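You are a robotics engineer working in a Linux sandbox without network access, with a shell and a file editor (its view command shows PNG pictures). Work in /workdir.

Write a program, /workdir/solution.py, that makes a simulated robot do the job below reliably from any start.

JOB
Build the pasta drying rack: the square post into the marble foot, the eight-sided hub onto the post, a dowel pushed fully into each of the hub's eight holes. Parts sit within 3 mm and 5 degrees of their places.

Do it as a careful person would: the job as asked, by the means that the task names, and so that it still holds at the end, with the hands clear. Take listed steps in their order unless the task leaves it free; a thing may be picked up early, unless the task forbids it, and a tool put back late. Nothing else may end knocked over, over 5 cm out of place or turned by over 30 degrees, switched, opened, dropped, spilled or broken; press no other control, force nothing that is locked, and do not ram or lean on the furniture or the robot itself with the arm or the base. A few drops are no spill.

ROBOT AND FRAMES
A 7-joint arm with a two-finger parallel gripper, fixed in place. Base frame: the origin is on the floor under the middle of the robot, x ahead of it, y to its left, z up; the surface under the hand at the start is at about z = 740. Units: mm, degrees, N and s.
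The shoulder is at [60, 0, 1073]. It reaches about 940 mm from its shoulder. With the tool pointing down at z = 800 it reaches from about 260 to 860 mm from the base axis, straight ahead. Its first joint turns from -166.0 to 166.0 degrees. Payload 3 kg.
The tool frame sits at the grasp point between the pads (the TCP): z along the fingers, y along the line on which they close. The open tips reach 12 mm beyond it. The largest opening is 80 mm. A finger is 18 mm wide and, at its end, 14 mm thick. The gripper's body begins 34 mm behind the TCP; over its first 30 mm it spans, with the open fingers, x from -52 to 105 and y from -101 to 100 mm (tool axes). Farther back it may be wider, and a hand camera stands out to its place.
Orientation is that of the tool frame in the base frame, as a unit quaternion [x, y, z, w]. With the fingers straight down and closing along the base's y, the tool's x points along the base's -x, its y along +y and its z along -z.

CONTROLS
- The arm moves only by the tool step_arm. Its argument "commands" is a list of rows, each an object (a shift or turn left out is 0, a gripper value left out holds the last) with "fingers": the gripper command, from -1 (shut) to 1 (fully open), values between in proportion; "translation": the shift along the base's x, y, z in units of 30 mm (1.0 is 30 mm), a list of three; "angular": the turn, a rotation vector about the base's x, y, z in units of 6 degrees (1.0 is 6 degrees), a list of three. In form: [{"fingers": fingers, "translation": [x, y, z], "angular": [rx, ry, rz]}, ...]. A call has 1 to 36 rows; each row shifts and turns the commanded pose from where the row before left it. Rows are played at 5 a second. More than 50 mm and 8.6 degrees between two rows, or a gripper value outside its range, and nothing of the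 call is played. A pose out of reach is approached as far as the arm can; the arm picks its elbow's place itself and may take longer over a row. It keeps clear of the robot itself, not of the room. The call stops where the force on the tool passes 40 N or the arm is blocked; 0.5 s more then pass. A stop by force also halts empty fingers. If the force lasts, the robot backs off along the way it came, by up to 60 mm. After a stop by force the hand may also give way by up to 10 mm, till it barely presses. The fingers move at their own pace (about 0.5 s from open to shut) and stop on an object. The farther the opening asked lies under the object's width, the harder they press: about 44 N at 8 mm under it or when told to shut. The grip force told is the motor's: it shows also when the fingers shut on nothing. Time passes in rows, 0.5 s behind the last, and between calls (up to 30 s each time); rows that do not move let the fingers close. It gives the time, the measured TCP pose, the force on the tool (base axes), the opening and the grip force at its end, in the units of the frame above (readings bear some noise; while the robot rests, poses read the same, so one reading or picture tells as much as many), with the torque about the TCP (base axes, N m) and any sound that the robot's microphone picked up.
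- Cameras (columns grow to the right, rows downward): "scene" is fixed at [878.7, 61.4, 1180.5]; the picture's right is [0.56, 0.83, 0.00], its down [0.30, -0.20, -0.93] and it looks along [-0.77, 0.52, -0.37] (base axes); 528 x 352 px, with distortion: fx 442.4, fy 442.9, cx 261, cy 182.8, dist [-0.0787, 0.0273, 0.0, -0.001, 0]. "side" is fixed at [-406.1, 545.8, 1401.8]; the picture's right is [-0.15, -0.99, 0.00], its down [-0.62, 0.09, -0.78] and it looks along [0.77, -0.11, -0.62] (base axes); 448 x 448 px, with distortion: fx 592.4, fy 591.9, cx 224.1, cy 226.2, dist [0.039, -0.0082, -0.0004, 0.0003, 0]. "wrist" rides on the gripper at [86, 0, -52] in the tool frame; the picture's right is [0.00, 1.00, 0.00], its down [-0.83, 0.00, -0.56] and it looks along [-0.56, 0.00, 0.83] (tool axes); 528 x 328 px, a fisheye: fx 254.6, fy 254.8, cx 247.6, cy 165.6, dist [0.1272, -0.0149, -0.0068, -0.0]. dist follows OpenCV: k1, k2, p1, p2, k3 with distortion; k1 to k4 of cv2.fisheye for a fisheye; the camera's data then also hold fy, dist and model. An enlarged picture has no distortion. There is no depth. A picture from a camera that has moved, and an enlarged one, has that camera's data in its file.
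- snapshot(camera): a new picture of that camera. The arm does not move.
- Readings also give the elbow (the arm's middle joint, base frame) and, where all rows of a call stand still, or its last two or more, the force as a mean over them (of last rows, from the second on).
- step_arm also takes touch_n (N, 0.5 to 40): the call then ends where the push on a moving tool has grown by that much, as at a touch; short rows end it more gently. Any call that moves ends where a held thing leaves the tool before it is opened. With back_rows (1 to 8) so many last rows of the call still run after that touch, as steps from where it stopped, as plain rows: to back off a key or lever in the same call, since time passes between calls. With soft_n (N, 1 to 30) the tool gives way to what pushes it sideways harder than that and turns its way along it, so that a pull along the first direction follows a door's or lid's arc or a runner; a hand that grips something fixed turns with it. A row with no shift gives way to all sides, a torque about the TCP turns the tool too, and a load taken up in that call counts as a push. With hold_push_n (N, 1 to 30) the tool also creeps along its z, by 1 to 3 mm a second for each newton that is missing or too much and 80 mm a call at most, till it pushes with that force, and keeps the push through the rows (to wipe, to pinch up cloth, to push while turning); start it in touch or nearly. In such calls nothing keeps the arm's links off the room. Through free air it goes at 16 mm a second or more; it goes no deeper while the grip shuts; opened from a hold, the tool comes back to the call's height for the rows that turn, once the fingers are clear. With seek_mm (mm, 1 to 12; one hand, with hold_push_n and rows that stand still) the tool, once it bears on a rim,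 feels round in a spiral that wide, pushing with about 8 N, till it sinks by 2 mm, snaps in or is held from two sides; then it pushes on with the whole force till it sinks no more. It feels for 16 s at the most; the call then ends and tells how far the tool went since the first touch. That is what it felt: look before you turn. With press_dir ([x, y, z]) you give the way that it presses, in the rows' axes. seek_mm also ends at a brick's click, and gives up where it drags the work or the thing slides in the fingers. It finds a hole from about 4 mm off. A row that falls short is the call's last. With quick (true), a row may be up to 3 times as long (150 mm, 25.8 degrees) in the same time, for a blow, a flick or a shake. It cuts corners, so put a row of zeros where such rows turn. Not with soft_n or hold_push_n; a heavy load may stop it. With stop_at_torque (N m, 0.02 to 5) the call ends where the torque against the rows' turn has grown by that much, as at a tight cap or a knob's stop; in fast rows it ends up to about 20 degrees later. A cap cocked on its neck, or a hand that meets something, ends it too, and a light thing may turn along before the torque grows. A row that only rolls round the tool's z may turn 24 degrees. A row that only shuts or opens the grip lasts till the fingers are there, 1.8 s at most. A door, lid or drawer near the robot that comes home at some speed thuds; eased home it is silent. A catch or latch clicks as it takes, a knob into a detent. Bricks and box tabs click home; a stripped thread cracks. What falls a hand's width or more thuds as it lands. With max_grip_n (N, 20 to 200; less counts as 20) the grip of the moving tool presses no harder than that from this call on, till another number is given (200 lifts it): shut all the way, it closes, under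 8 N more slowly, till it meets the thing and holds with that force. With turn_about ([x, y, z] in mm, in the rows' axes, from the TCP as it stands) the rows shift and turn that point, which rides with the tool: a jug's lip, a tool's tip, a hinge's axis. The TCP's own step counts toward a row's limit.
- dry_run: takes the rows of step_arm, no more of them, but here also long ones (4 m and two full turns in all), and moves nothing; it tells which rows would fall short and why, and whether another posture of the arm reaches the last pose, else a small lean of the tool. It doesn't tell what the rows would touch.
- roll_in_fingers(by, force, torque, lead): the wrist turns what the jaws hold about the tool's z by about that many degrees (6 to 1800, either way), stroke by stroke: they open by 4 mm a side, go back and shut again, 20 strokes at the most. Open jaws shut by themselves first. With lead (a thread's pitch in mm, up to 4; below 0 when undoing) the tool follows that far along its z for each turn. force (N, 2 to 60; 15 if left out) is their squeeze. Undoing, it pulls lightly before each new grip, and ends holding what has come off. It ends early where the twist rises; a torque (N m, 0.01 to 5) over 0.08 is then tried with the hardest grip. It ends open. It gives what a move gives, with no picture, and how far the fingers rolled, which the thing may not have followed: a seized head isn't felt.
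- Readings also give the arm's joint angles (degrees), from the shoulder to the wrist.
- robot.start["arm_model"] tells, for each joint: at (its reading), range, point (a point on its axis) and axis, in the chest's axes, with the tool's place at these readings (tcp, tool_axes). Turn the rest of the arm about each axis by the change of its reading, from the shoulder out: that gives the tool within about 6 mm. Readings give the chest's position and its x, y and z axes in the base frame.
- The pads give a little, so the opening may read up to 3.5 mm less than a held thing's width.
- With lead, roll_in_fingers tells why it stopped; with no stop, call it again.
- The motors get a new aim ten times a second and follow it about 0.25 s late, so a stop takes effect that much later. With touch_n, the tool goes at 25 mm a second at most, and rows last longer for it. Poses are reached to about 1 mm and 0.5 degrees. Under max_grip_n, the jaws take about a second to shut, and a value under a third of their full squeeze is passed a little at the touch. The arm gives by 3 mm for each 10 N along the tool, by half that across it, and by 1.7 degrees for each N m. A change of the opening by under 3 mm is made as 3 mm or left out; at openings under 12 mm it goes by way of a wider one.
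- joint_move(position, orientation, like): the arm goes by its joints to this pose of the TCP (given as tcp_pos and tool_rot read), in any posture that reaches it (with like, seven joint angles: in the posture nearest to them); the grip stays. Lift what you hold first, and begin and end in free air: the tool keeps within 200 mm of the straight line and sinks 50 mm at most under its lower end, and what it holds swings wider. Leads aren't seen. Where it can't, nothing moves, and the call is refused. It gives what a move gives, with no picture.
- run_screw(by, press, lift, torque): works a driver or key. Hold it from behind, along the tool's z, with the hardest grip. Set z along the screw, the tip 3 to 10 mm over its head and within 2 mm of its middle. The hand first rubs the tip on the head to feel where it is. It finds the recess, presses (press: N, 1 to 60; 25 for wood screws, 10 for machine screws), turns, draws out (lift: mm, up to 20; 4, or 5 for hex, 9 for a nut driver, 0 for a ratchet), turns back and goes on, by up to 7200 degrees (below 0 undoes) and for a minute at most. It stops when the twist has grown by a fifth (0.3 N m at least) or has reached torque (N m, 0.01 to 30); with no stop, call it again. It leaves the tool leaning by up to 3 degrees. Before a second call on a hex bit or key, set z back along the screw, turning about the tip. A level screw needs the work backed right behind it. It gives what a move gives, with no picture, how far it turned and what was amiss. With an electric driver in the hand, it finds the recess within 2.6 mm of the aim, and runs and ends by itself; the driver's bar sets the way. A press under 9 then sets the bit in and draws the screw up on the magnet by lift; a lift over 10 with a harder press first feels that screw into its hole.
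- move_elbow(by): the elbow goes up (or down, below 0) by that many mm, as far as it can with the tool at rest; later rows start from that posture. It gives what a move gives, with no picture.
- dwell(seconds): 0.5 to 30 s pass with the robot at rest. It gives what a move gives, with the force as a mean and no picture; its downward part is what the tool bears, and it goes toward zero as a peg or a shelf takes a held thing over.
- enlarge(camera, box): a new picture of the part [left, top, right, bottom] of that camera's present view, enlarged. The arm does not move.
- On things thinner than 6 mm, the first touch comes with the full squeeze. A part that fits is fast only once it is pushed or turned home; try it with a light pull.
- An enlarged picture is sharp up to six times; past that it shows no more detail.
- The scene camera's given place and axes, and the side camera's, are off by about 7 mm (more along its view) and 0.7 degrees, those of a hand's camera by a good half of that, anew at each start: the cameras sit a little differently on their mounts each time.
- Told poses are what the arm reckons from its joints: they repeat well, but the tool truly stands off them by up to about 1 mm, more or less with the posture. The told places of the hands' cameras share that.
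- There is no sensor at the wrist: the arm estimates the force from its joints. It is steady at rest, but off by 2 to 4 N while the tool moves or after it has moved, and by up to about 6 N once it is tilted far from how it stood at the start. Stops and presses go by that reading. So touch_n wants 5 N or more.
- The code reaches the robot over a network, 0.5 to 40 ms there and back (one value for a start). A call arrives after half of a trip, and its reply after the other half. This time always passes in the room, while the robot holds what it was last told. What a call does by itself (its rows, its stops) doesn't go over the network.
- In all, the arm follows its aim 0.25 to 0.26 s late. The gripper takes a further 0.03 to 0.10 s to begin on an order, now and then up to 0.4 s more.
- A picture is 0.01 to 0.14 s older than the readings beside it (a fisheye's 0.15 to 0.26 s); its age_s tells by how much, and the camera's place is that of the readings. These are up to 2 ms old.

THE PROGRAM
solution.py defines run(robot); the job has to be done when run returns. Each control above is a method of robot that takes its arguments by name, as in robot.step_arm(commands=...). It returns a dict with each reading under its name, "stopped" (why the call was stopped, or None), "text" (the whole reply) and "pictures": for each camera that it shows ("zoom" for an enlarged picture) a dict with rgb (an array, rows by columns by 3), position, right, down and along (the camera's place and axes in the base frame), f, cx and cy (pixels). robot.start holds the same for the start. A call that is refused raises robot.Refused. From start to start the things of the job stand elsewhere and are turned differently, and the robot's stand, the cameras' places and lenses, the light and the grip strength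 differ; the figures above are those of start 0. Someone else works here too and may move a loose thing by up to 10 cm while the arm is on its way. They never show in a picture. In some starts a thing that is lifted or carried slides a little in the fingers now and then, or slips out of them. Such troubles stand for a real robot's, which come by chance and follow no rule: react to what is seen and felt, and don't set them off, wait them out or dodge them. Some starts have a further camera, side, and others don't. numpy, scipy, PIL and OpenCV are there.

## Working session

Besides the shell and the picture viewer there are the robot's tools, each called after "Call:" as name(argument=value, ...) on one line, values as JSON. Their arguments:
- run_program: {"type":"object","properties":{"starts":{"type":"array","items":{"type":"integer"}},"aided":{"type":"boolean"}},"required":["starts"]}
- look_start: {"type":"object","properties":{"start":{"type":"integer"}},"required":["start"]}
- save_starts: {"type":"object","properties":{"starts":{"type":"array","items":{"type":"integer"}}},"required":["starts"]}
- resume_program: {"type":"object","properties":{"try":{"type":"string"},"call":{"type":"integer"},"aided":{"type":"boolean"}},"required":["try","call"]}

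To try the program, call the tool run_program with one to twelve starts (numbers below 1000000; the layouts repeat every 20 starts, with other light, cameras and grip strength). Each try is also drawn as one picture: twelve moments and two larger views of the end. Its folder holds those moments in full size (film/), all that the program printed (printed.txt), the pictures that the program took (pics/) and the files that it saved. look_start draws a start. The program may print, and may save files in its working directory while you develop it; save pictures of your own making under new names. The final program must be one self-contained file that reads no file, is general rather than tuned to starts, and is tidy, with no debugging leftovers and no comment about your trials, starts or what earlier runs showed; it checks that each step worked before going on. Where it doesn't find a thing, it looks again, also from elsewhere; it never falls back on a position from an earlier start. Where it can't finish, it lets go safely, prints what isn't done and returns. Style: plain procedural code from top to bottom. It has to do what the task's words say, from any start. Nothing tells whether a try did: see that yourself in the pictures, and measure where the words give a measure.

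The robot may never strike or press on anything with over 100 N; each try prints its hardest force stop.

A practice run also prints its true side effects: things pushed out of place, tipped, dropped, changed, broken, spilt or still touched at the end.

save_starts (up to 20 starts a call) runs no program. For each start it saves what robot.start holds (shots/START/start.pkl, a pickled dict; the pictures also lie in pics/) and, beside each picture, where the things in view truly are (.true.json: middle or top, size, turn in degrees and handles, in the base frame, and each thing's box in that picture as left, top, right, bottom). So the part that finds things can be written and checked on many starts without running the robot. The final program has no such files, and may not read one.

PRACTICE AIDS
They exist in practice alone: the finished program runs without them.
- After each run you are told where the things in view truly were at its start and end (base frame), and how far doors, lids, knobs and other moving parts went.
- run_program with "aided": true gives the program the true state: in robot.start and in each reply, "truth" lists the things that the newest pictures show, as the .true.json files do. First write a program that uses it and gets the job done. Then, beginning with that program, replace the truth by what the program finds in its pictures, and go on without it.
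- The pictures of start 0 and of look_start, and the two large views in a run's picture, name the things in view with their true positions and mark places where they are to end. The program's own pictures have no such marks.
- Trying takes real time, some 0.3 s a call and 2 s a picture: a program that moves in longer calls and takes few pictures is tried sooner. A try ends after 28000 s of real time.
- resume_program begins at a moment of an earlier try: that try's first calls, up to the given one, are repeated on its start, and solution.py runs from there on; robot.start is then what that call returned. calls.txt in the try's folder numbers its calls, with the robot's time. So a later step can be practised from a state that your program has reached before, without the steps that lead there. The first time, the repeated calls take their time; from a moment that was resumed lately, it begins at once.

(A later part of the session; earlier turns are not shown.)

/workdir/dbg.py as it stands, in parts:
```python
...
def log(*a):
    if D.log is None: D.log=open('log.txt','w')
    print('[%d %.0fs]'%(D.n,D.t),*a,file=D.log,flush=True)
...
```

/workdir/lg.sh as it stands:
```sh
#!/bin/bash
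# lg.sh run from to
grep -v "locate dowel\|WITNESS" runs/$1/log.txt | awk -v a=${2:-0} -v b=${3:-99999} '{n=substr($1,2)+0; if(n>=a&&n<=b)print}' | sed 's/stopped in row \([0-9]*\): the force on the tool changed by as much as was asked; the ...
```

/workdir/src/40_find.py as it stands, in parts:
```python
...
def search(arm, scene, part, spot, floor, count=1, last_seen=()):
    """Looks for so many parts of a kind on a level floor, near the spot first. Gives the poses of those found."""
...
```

View /workdir/tmp/m.png

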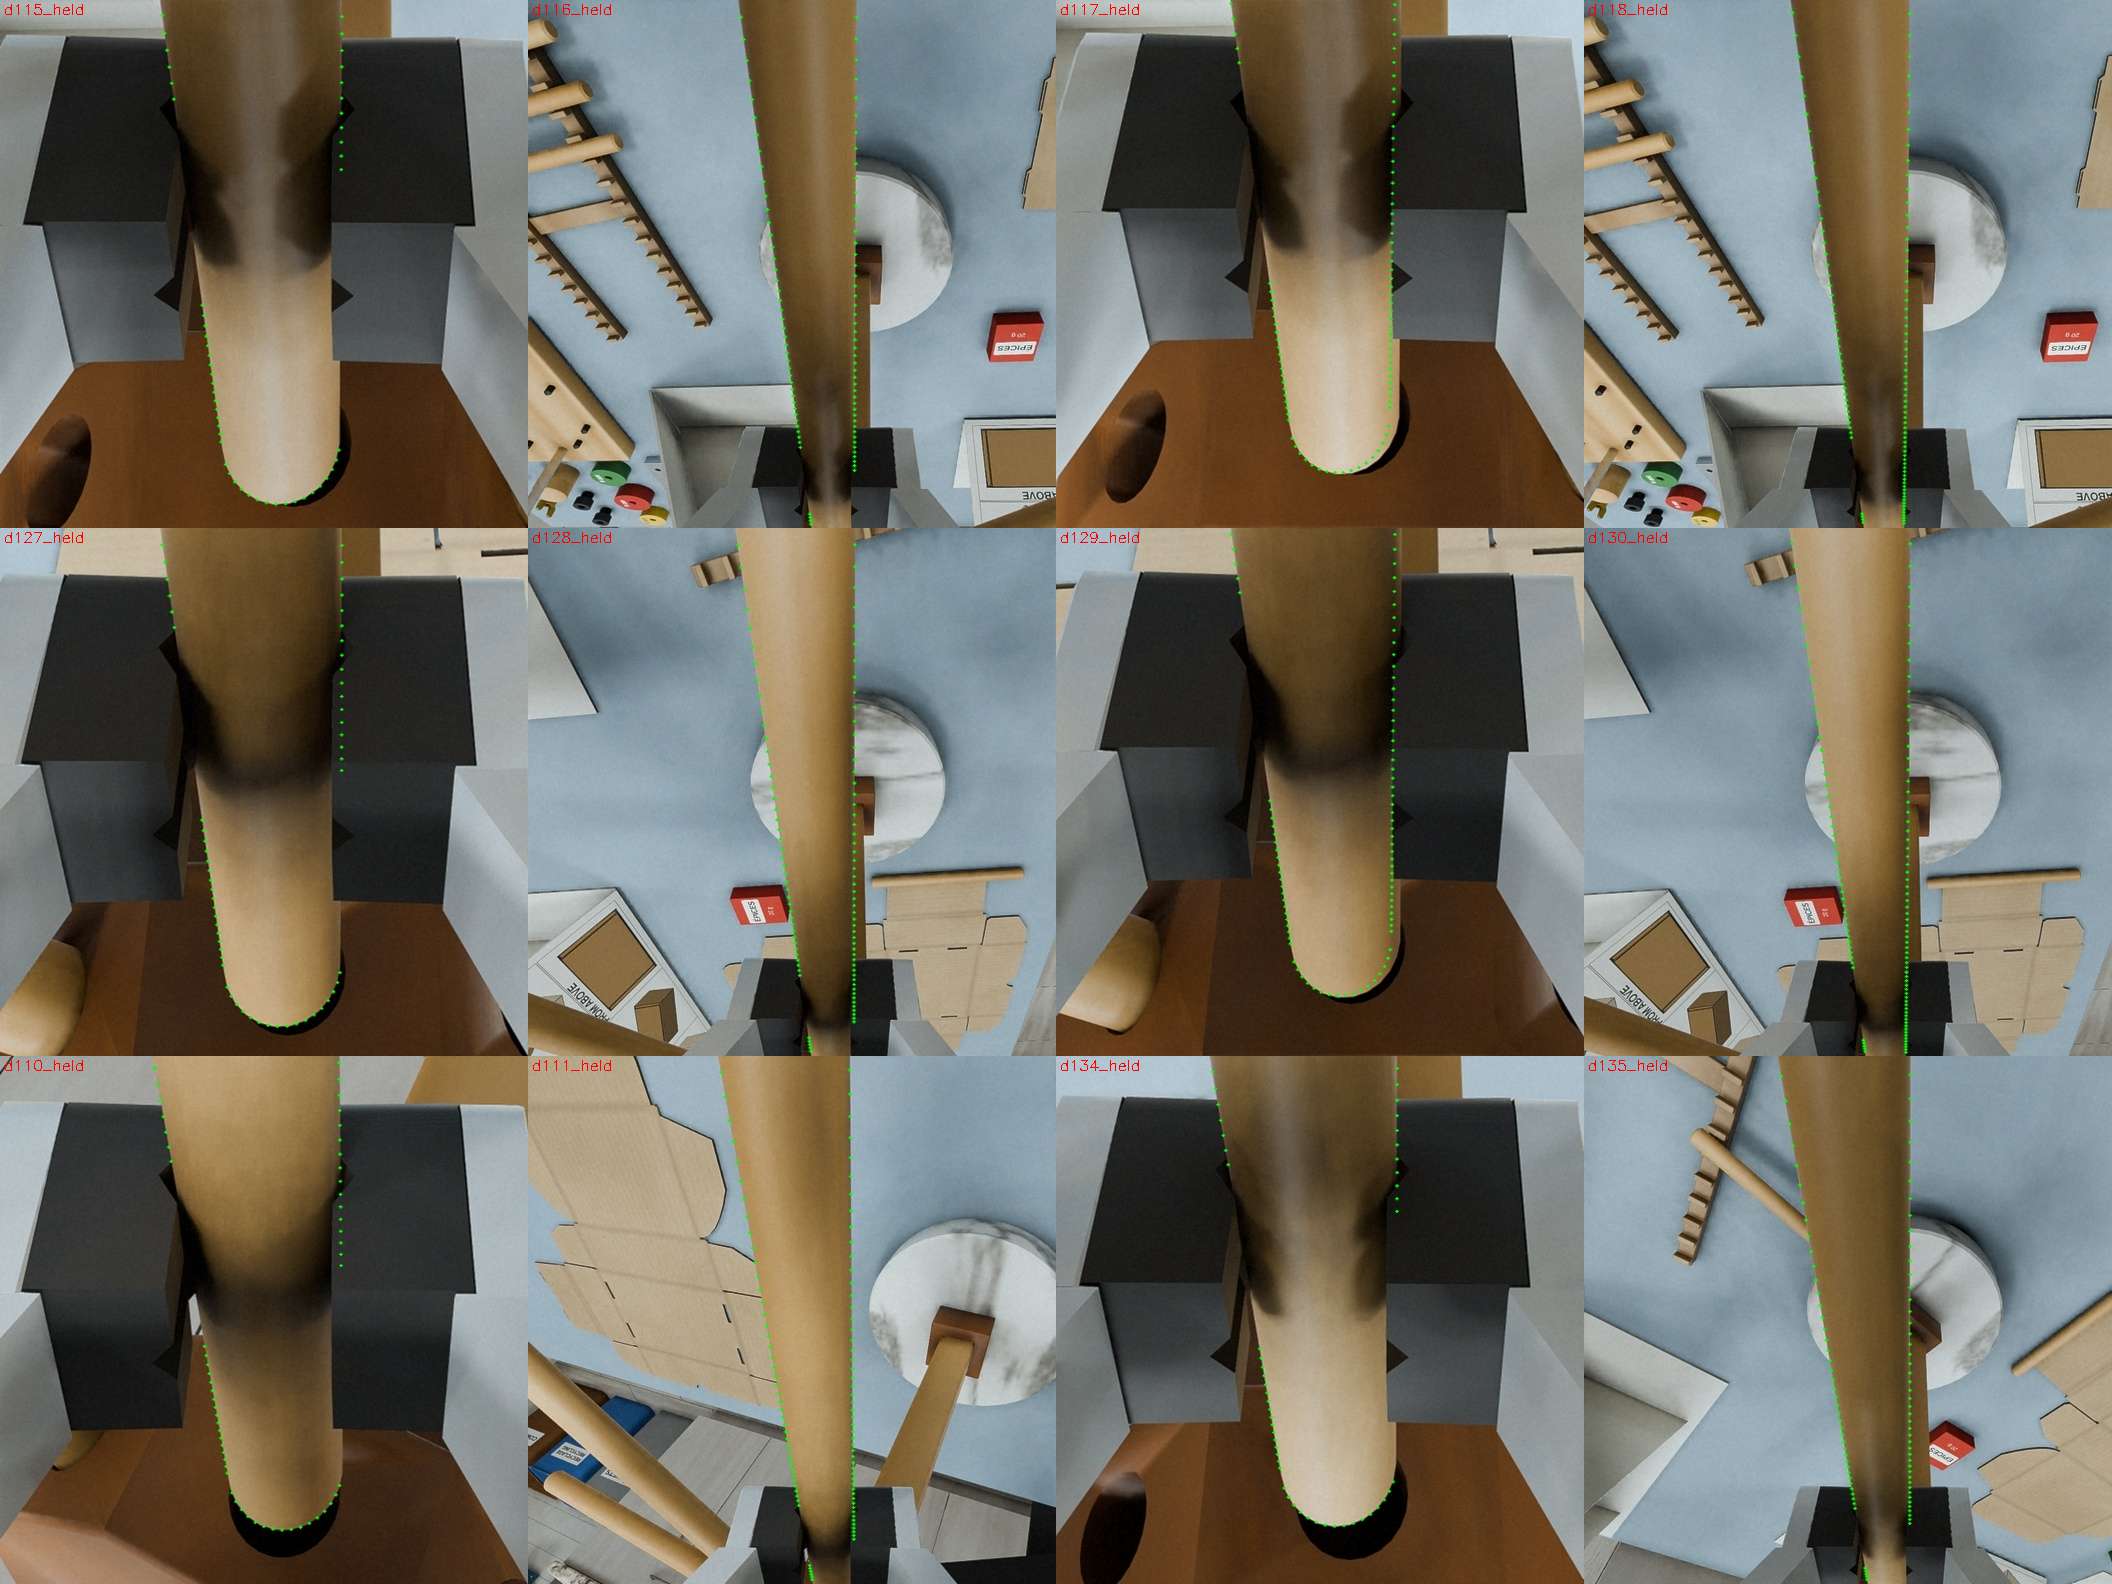

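```bash
cd /workdir && python3 - <<'E'
import re,glob,numpy as np
rows=[]
for f in sorted(glob.glob('runs/02[3-9]*/log.txt')+glob.glob('runs/03*/log.txt')):
    for l in open(f):
        m=re.search(r'\[(\d+) .*in hand (\w+) tip \[(.*?)\] change \[(.*?)\] turn \[(.*?)\] op ([\d.]+) q ([-\d.]+) (d\d+)',l)
        if m:
            tip,ch,tu=(np.array(m[i].split(),float) for i in (3,4,5))
            rows.append((f[5:-8],m[1],m[2],tip,ch,tu,float(m[7]),m[8]))
for part in ('dowel','post','hub'):
    R=[r for r in rows if r[2]==part];print(part,len(R))
    for r in R:
        if abs(r[4][0])>2.5 or abs(r[4][2])>3.2 or abs(r[5][1])>2.5 or abs(r[6])<0.75*(part!='hub') or abs(r[6])<0.6: print('  ',r[0],r[1],r[3],r[4],r[5],r[6],r[7])
E
```

```text
dowel 403
   023_start12 248 [-52.16  -0.21  -7.78] [ 1.7  -0.21 -6.77] [ 0.02 -9.5  -0.16] -0.94 d063
   023_start12 328 [-53.93  -0.23   8.7 ] [-1.65 -0.05 16.13] [ 0.03 17.46  0.04] 0.89 d077
   023_start15 183 [50.49  0.67  0.83] [-2.54  0.67  1.1 ] [-0.01 -0.21 -0.12] 0.82 d046
   023_start15 265 [-79.22   1.21 -25.72] [-1.98  1.21  4.02] [ 0.16  1.49 -0.33] 0.99 d056
   023_start15 305 [-50.94   0.94   9.24] [ 2.26  0.94 -4.65] [-0.04 -5.76 -0.25] 0.95 d061
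   023_start16 224 [-53.45  -0.53  11.67] [ 0.13 -0.53 -2.17] [-0.   -9.38 -0.01] 0.99 d051
   023_start23 189 [-46.11  -0.62  10.92] [ 7.03 -0.62 -2.61] [-0.02 -1.16 -0.19] 0.9 d052
   023_start28 258 [-50.02  -0.06  12.21] [ 2.82 -0.06 -1.1 ] [ 0.03 -0.46  0.17] 0.99 d059
   023_start9 274 [52.8   0.45  1.01] [-0.7   0.45  0.8 ] [ 0.03 -2.92  0.51] 0.86 d075
   024_start24 319 [-55.14   0.11  12.58] [-2.41  0.11 -0.94] [ 0.   -2.55  0.02] 0.94 d077
   024_start24 476 [148.24   0.44  10.63] [-2.53  0.44  5.62] [-0.   -2.11  0.13] 1.0 d127
   024_start25 368 [54.19 -0.93 12.05] [ 1.01 -0.93 -1.94] [-0.01  2.66  0.05] 1.0 d174
   024_start25 558 [-53.09  -1.05  10.35] [ 0.89 -1.05 -3.5 ] [ 0.01 -3.73  0.07] 1.0 d229
   024_start25 600 [-52.51  -1.07  11.33] [ 0.54 -1.07 -2.72] [ 0.01 -3.34  0.09] 0.99 d236
   024_start25 682 [-52.46  -0.94   8.57] [ 0.52 -0.94 -4.86] [-0.01 -8.91 -0.04] 0.91 d248
   024_start30 394 [-57.65   0.81  15.69] [-4.33  0.81  1.58] [-0.01  0.27 -0.06] 0.9 d171
   024_start30 620 [-57.2    0.98  15.53] [-3.88  0.98  1.58] [-0.02  0.07 -0.16] 0.94 d216
   024_start30 857 [-57.79   1.25  11.16] [-0.39  0.19 -6.6 ] [ -0.03 -10.    -0.01] -0.85 d278
   024_start30 882 [-62.75   1.19  11.91] [-2.75  0.2   1.78] [ 0.    1.   -0.06] 0.92 d283
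   024_start30 959 [-59.67   1.02  16.41] [-6.11  1.02  2.01] [-0.05  0.48 -0.15] 0.9 d293
   028_start28 359 [-50.77  -0.06  12.64] [ 2.87 -0.06 -0.71] [ 0.02 -0.27  0.16] 1.0 d097
   028_start28 517 [-51.39  -0.08  11.48] [ 2.64 -0.08 -2.43] [ 0.03 -1.83  0.21] 0.95 d117
   028_start35 476 [-52.48  -0.5   10.82] [ 1.18 -0.5  -3.02] [ 0.02 -3.39  0.13] 0.97 d120
   030_start41 275 [-52.54   0.32  -3.95] [ 0.51  0.32 -3.12] [-0.02 -3.21  0.15] -1.0 d057
   030_start41 293 [-51.96   0.34  -7.49] [ 0.86  0.01 -3.62] [ 0.01 -4.29 -0.01] -0.99 d062
   030_start46 243 [-50.72  -0.35  13.01] [ 2.51 -0.35 -1.01] [-0.03 -0.35 -0.2 ] 0.9 d068
   030_start49 292 [-51.14   0.32  17.34] [2.83 0.32 3.2 ] [-0.03  3.53 -0.21] 1.0 d059
   030_start49 333 [-50.43   0.29  12.69] [ 2.99  0.29 -0.77] [-0.03 -0.03 -0.19] 0.98 d066
   032_start49 388 [-51.16   0.22  13.42] [ 2.56  0.22 -0.67] [-0.02 -0.28 -0.12] 1.0 d068
   032_start54 380 [-53.15  -0.67   9.57] [ 0.27 -0.67 -3.51] [ 0.01 -3.78  0.07] 0.95 d115
   032_start54 382 [-67.84  -1.92  15.87] [-14.69  -1.25   6.3 ] [0.09 2.02 0.47] 0.89 d117
   032_start54 460 [-52.98  -0.58  11.21] [ 0.25 -0.58 -2.82] [ 0.01 -3.16 -0.01] 0.87 d127
   032_start54 462 [-67.81  -1.8   17.73] [-14.83  -1.23   6.52] [0.08 2.01 0.46] 0.88 d129
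   032_start55 210 [49.35 -0.54  1.82] [-3.87 -0.54  1.91] [ 0.01 -0.18  0.1 ] 0.75 d046
   032_start55 373 [-54.34  -0.98   9.58] [ 0.09 -0.98 -4.38] [ 0.03 -5.19  0.28] 0.88 d066
   032_start56 595 [-53.76   1.02   9.22] [-0.36  1.02 -4.75] [-0.04 -5.77 -0.3 ] 0.92 d145
   032_start59 528 [-52.08  -0.71   9.98] [ 0.73 -0.71 -3.78] [-0.   -5.09 -0.01] 1.0 d137
post 150
   023_start15 70 [-161.91    1.87   41.96] [-2.69 -1.02 -4.14] [ 0.42 -1.61  0.27] 0.9 d028
   023_start28 59 [-118.99    0.42   53.52] [-6.74  0.42  3.02] [ 0.07  0.02 -0.15] 0.95 d027
   023_start28 80 [-112.18   -1.24   50.61] [ 5.38 -1.05 -2.27] [ 0.21 -0.12  0.47] 0.93 d032
   023_start9 105 [-178.78   -1.96   12.33] [ 1.09 -1.96 -7.18] [-0.13 -1.35  0.64] 0.79 d047
   023_start9 116 [-1.8113e+02  2.0000e-02  2.3930e+01] [-2.35  1.98 11.59] [ 0.18  3.23 -0.58] 0.98 d050
   024_start29 73 [-145.24   -0.99   41.49] [-12.06  -0.2    4.58] [0.08 0.72 0.04] 0.89 d029
   024_start29 82 [-146.61   -0.66   33.25] [-1.37  0.33 -8.24] [-0.01 -2.97 -0.13] -0.84 d031
   024_start29 84 [-146.63   -0.57   33.1 ] [-0.02  0.09 -0.16] [-0.   -0.04 -0.02] -0.65 d033
   026_start20 205 [-116.18    0.63   48.96] [-3.65  0.63  1.57] [-0.24  1.14  0.18] 0.94 d063
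   027_start32 214 [-149.73   -0.24   -6.9 ] [ -1.91  -0.24 -40.56] [ -0.02 -15.06   0.03] -0.95 d066
   028_start33 210 [-1.4951e+02  6.0000e-02  1.9900e+01] [ 0.1  -0.29  5.52] [-0.01  1.72  0.08] -0.99 d106
   028_start35 118 [-207.27   -0.77   38.54] [ 2.34 -0.77 19.14] [-0.21  5.22  0.15] 0.57 d043
   028_start35 120 [-207.31   -0.76   38.74] [-0.03  0.01  0.19] [-0.26  0.03  0.03] 0.61 d045
   030_start41 74 [-1.4975e+02 -6.0000e-02  1.7430e+01] [-0.58 -0.07  3.24] [0.05 1.11 0.06] 0.96 d029
   032_start55 58 [-163.29    0.59   44.38] [-1.48  0.59 -2.22] [-0.34 -0.17 -0.33] 0.65 d023
   032_start59 62 [-164.94   -0.28   18.8 ] [ 0.14 -0.28  1.52] [-0.   -0.   -0.15] 0.72 d026
hub 110
   032_start58 158 [20.5   1.8  68.85] [-1.22  1.89  3.82] [-2.22  0.92 -1.37] 0.46 d035
```

```bash
cd /workdir && W=220 ./lg.sh 032_start58 40 260 | grep -v "jump\|pressed\|STOPPED" | head -48; echo; W=220 ./lg.sh 032_start59 90 330 | grep -v "jump\|pressed" | head -70
```

```text
[41 47s] == pick_post cpu 4
[41 47s]   plan grip [485.7 711.9 763.7] z[0.151, 0.143, -0.978] x-45.9 held [ 0.  0. 12.] z[-1.0, 0.0, 0.0] x180.0 q [ 63.  47.  -2.  88.  -4.  34. -69.] merit 7
[49 68s]   close_in [486.2 716.4 751.5] z[-0.696, 0.718, -0.001] x-141.1 moved [-1.3  2.8 -0.4] q 0.94 d020 d021 
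[54 76s]   grasped post miss [1.02 0.65 1.28] [-0.11  0.15 -0.04] op 23.7 F [-1.53  0.44  3.21] q [ 58.  78.   4.  41.  -9.  49. -70.]
[57 78s]   in hand post tip [-120.23   -1.56   10.24] change [ 0.   -1.56 -2.79] turn [-0.15 -0.29  0.24] op 23.7 q -0.97 d022 d023 roll 12 [486.8 717.2 792.4] z[-0.693, 0.721, 0.006] x-134.5 
[59 83s] == stand_post cpu 5
[65 95s]   locate foot [355.3 680.1 737. ] z[-0.0, -0.001, 1.0] x40.2 moved [ 1.1  1.7 -2.9] q 0.92 d024 
[69 100s]   in hand post tip [-120.24   -1.52   10.3 ] change [-0.    0.04  0.06] turn [ 0.    0.01 -0.02] op 23.7 q -0.95 d025 d026 roll 12 [354.6 680.4 936.6] z[-0.001, 0.001, -1.0] x-50.2 
[90 123s]   in hand post tip [-120.22   -1.77    8.97] change [ 0.01 -0.25 -1.33] turn [-0.   -0.62  0.11] op 23.7 q -0.91 d027 d028 roll 12 [354.2 680.  924.3] z[0.005, -0.007, -1.0] x-36.6 
[111 147s]   in hand post tip [-120.17   -0.79    6.88] change [ 0.05  0.98 -2.09] turn [ 0.02 -0.97 -0.46] op 23.7 q -0.94 d029 d030 roll 12 [351.3 681.7 925. ] z[0.005, -0.014, -1.0] x-36.0 
[132 171s]   in hand post tip [-120.09   -1.05    4.84] change [ 0.08 -0.26 -2.04] turn [-0.01 -0.97  0.13] op 23.7 q -0.90 d031 d032 roll 12 [355.6 682.1 924.7] z[0.01, -0.022, -1.0] x-36.0 
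[140 189s]   seat True left 1.4 F [-4.79 -0.04  1.76]
[140 189s]   pull from [355.3 680.1 737. ] z[-0.0, -0.001, 1.0] x40.2 r 741
[141 198s]   PULLED to [239.  703.8 737. ] z[-0.0, -0.001, 1.0] x40.2 r 726 F [ 4.41 -0.46  1.57]
[144 202s]   locate foot with the post [242.  699.9 739.2] z[-0.0, 0.002, 1.0] x40.1 moved [ 3.  -3.9  2.2] q 0.76 d033 
[144 202s] == pick_hub cpu 8
[151 216s]   locate hub [278.4 509.8 739.8] z[-0.0, 0.003, 1.0] x25.8 moved [0.6 0.3 1.1] q 0.86 d034 
[156 224s]   grasped hub miss [ 0.65  0.35 -0.44] [-0.13  0.1   0.26] op 26.0 F [-0.48  0.01  1.78] q [ 66.  26.   1. 136.  -2.  -0.   2.]
[158 227s]   in hand hub tip [20.5   1.8  68.85] change [-1.22  1.89  3.82] turn [-2.22  0.92 -1.37] op 26.0 q 0.46 d035
[158 227s] !! TROUBLE the hub can't be made out in the hand ['run', 'build', 'pick_hub', 'look_at_held_hub', 'update_load'] q 0.46 d036
[158 227s] == survey cpu 8
[165 238s]   locate foot with the post None  q 0.32 d037 
[168 241s]   locate foot with the post [241.8 699.7 739.5] z[0.001, 0.002, 1.0] x40.6 moved [ 1.  -2.   1.6] q 0.76 d038 
[168 241s] == mount_hub cpu 10
[175 253s]   post top [241.92 699.51 986.38] [241.9 699.7 866.4] z[-0.0, 0.002, -1.0] x39.7 q 0.94 d039 d040 
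[177 255s]   in hand hub tip [20.34 -1.74 65.12] change [-1.37 -1.66  0.09] turn [ 0.66 -0.62 -0.21] op 26.0 q 0.77 d041
[186 273s]   seat True left -0.3 F [-0.91 -0.48  2.33]
[189 277s]   locate hub [241.5 700.  957.4] z[-0.002, 0.003, 1.0] x40.0 moved [-0.6  0.2 -0.7] q 0.89 d042 
[189 277s] == pick_dowel cpu 10
[189 277s]   plan grip [508.8 594.6 763.8] z[-0.069, 0.139, -0.988] x143.4 held [-25.7   0.    2.4] z[-0.99, 0.0, -0.139] x-0.0 q [ 48.  36.   4. 104.  10.  36.  80.] merit 20
[197 294s]   close_in [529.3 580.9 758.2] z[-0.797, 0.604, -0.001] x143.1 moved [0.2 1.1 0.4] q 0.95 d043 d044 
[202 302s]   grasped dowel miss [-0.41 -0.23  0.76] [-0.14 -0.04  0.03] op 10.8 F [-1.43 -0.42  2.11] q [50. 58.  2. 76.  9. 43. 82.]
[205 309s] == insert_dowel 2 cpu 11
[209 316s]   locate hub [241.7 700.  957.4] z[-0.005, 0.0, 1.0] x40.0 moved [0.3 0.  0. ] q 0.94 d045 
[213 322s]   in hand dowel tip [53.87 -0.93 15.34] change [ 0.67 -0.93  1.17] turn [-0.02 -0.65  0.15] op 10.8 q 1.00 d046 d047
[228 344s]   PUSH hole 2 dir 55 len 56 pitch -171 roll -12 from [1.7 0.4 2.7] f0 2.0 1:0.5 3:-0.3 7:1.0 10:1.1 12:0.9 15:0.9 19:2.7 22:1.7 24:3.4 25:5.3 28:5.6 -> True q [ 81.  41.   3.  68. -18.  68. -40.]
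[231 349s] == pick_dowel cpu 11
[231 349s]   plan grip [488.4 567.5 763.8] z[-0.069, 0.139, -0.988] x-36.6 held [25.7  0.   2.4] z[0.99, 0.0, -0.139] x-180.0 q [  48.   32.    4.  112.   11.   33. -101.] merit 20
[239 365s]   close_in [508.6 552.8 757.8] z[-0.797, 0.604, -0.001] x143.6 moved [-0.   0.2 -0.1] q 0.93 d048 d049 
[244 373s]   grasped dowel miss [ 0.08 -0.43  0.4 ] [-0.05  0.17  0.41] op 10.8 F [-1.45 -0.08  1.54] q [  50.   52.    2.   88.   10.   37. -100.]
[247 379s] == insert_dowel 3 cpu 12
[251 387s]   locate hub [241.  698.9 958.1] z[-0.008, 0.014, 1.0] x40.3 moved [-0.8 -1.1  0.6] q 0.90 d050 
[255 393s]   in hand dowel tip [-53.71  -1.01  13.09] change [-0.01 -1.01 -1.  ] turn [-0.01 -0.7  -0.06] op 10.8 q 0.95 d051 d052

[91 127s]   locate foot with the post [411.5 608.4 739.5] z[-0.004, 0.002, 1.0] x41.6 moved [-0.4 -1.1  0.9] q 0.89 d031 
[91 127s] == pick_hub cpu 6
[98 139s]   locate hub [309.1 464.1 739.4] z[0.001, 0.002, 1.0] x4.9 moved [0.3 0.4 1. ] q 0.88 d032 
[105 151s] !! TROUBLE the fingers didn't get hold of the hub ['run', 'run', 'build', 'pick_hub', 'grasp'] q 0.88 d033
[105 151s] == survey cpu 6
[111 162s]   locate foot with the post None  q 0.28 d034 
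[112 162s]   locate foot with the post None  q 0.40 d035 
[113 162s]   locate foot with the post None  q 0.00 d036 
[116 165s]   locate foot with the post [409.2 608.7 735.2] z[-0.004, 0.002, 1.0] x46.9 moved [-0.4 -1.3 -0.4] q 0.75 d037 
[119 168s]   locate hub [258.1 515.  738.4] z[-0.003, -0.001, 1.0] x1.4 moved [ 0.4 -1.3  0.8] q 0.98 d038 
[132 168s] == pick_hub cpu 9
[138 182s]   locate hub [258.3 515.5 739.3] z[0.0, 0.003, 1.0] x1.4 moved [0.2 0.6 0.9] q 0.86 d051 
[143 190s]   grasped hub miss [-0.67  0.44 -0.48] [ 0.08 -0.23 -0.03] op 26.0 F [ 1.37 -1.25 -1.29] q [ 68.  26.  -0. 137.  -6.  -1.   5.]
[145 192s]   in hand hub tip [22.29 -0.63 65.41] change [ 0.56 -0.58  0.42] turn [0.05 0.23 0.12] op 26.0 q 0.79 d052
[145 192s]   collar [0.99, 0.04] d053
[145 192s] == mount_hub cpu 10
[153 203s] !! TROUBLE the post isn't where it was ['build', 'mount_hub', 'look_at_post_top'] q 0.57 d054 d055
[153 203s] == survey cpu 10
[160 213s]   locate foot with the post None  q 0.29 d056 
[161 213s]   locate foot with the post None  q 0.27 d057 
[164 216s]   locate foot with the post [408.9 609.3 734.4] z[-0.003, 0.001, 1.0] x46.7 moved [-0.9 -0.7 -1.4] q 0.80 d058 
[164 216s] == mount_hub cpu 11
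[171 228s] !! TROUBLE the post isn't where it was ['build', 'mount_hub', 'look_at_post_top'] q 0.48 d059 d060
[171 228s] == survey cpu 11
[178 238s]   locate foot with the post None  q 0.39 d061 
[179 238s]   locate foot with the post None  q 0.09 d062 
[180 238s]   locate foot with the post None  q 0.23 d063 
[183 241s]   locate foot with the post [409.2 608.7 735.4] z[-0.003, 0.001, 1.0] x46.5 moved [-1.3 -0.7 -2.3] q 0.77 d064 
[183 241s] == mount_hub cpu 12
[190 252s] !! TROUBLE the post isn't where it was ['build', 'mount_hub', 'look_at_post_top'] q 0.60 d065 d066
[190 252s] == let_go cpu 12
[200 272s] == survey cpu 12
[204 280s]   locate foot with the post None  q 0.33 d067 
[205 280s]   locate foot with the post None  q 0.42 d068 
[208 282s]   locate foot with the post [409.2 608.9 735.1] z[-0.003, 0.001, 1.0] x47.2 moved [-0.5 -1.2 -0.7] q 0.68 d069 
[211 285s]   locate hub [256.9 515.3 738.2] z[-0.002, -0.001, 1.0] x1.0 moved [ 0.5 -1.6  1.3] q 0.99 d070 
[224 285s] == pick_hub cpu 15
[230 299s]   locate hub [257.7 516.1 739.4] z[0.0, 0.004, 1.0] x1.1 moved [0.7 0.7 1.1] q 0.88 d083 
[235 307s]   grasped hub miss [-0.3  -0.07 -0.16] [-0.04  0.08  0.14] op 26.0 F [-0.3   0.11 -1.29] q [ 68.  26.   1. 137.  -3.  -1.   2.]
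[237 310s]   in hand hub tip [21.81 -0.41 65.72] change [ 0.53 -0.33  0.26] turn [-0.23 -0.08  0.11] op 26.0 q 0.69 d084
[237 310s]   collar [0.99, 0.04] d085
[237 310s] == mount_hub cpu 15
[239 313s]    STOPPED step_arm {} stopped in row 4: the held thing left the tool F [1.1, -0.2, -0.7] tcp [257.1, 516.5, 1067.0]
[239 313s]     heard: thud
[239 313s] !! TROUBLE the hub slipped out of the fingers ['look_at_post_top', 'travel', 'rise', 'move', 'glide', 'note'] q 0.69 d086
[239 313s] == survey cpu 16
[244 321s]   locate foot with the post None  q 0.42 d087 
[247 324s]   locate foot with the post [411.5 608.4 738.8] z[-0.001, -0.001, 1.0] x42.1 moved [ 0.9 -1.3  2. ] q 0.83 d088 
[250 327s]   locate hub [257.2 515.9 738.6] z[-0.002, -0.001, 1.0] x0.9 moved [ 1.  -1.5  2.2] q 0.98 d089 
[263 327s] == pick_hub cpu 18
[269 342s]   locate hub [258.  517.2 739.2] z[0.0, 0.004, 1.0] x1.0 moved [0.8 1.3 0.6] q 0.85 d102 
[274 350s]   grasped hub miss [-0.67  0.64  0.12] [ 0.33 -0.22  0.02] op 26.0 F [ 0.25 -1.6  -1.67] q [ 68.  26.   0. 136.  -5.  -1.   4.]
[276 352s]   in hand hub tip [22.78 -0.25 65.41] change [ 0.38 -0.18  0.02] turn [-0.3  -0.26  0.14] op 26.0 q 0.69 d103
[276 352s]   collar [0.92, 0.04] d104
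[276 352s] == mount_hub cpu 19
[284 362s]   post top [412.08 608.97 986.54] [411.9 608.9 866.5] z[-0.002, -0.001, -1.0] x40.7 q 0.98 d105 d106 
[286 364s]   in hand hub tip [22.66 -0.2  65.41] change [-0.11  0.05 -0.  ] turn [-0.03 -0.1  -0.03] op 26.0 q 0.74 d107
[296 383s]   seat True left -1.4 F [ 1.33  0.4  -1.77]
[299 387s]   locate hub [412.2 609.  957.1] z[-0.0, 0.004, 1.0] x40.6 moved [-0.1  0.2 -0.1] q 0.95 d108 
[299 387s] == pick_dowel cpu 19
[299 387s]   plan grip [567.4 509.  763.5] z[-0.044, 0.152, -0.987] x132.6 held [-25.7   0.    2.4] z[-0.99, 0.0, -0.139] x-0.0 q [ 40.  33.   4. 111.  11.  33.  82.] merit 20
[307 404s]   close_in [584.5 490.6 757.4] z[-0.669, 0.743, -0.002] x132.6 moved [-0.1 -0.  -0. ] q 0.95 d109 d110 
[312 411s]   grasped dowel miss [-0.42  1.    0.48] [ 0.25 -0.08  0.11] op 10.8 F [ 1.54 -2.26 -0.12] q [43. 53.  1. 86. 12. 37. 82.]
[315 418s] == insert_dowel 2 cpu 20
[319 425s]   locate hub [412.1 609.2 957.4] z[0.0, 0.003, 1.0] x40.7 moved [-0.2  0.2  0.3] q 0.96 d111 
[323 431s]   in hand dowel tip [52.89 -0.75 14.45] change [ 0.53 -0.75  0.5 ] turn [ 0.01 -0.09 -0.07] op 10.8 q 1.00 d112 d113
```

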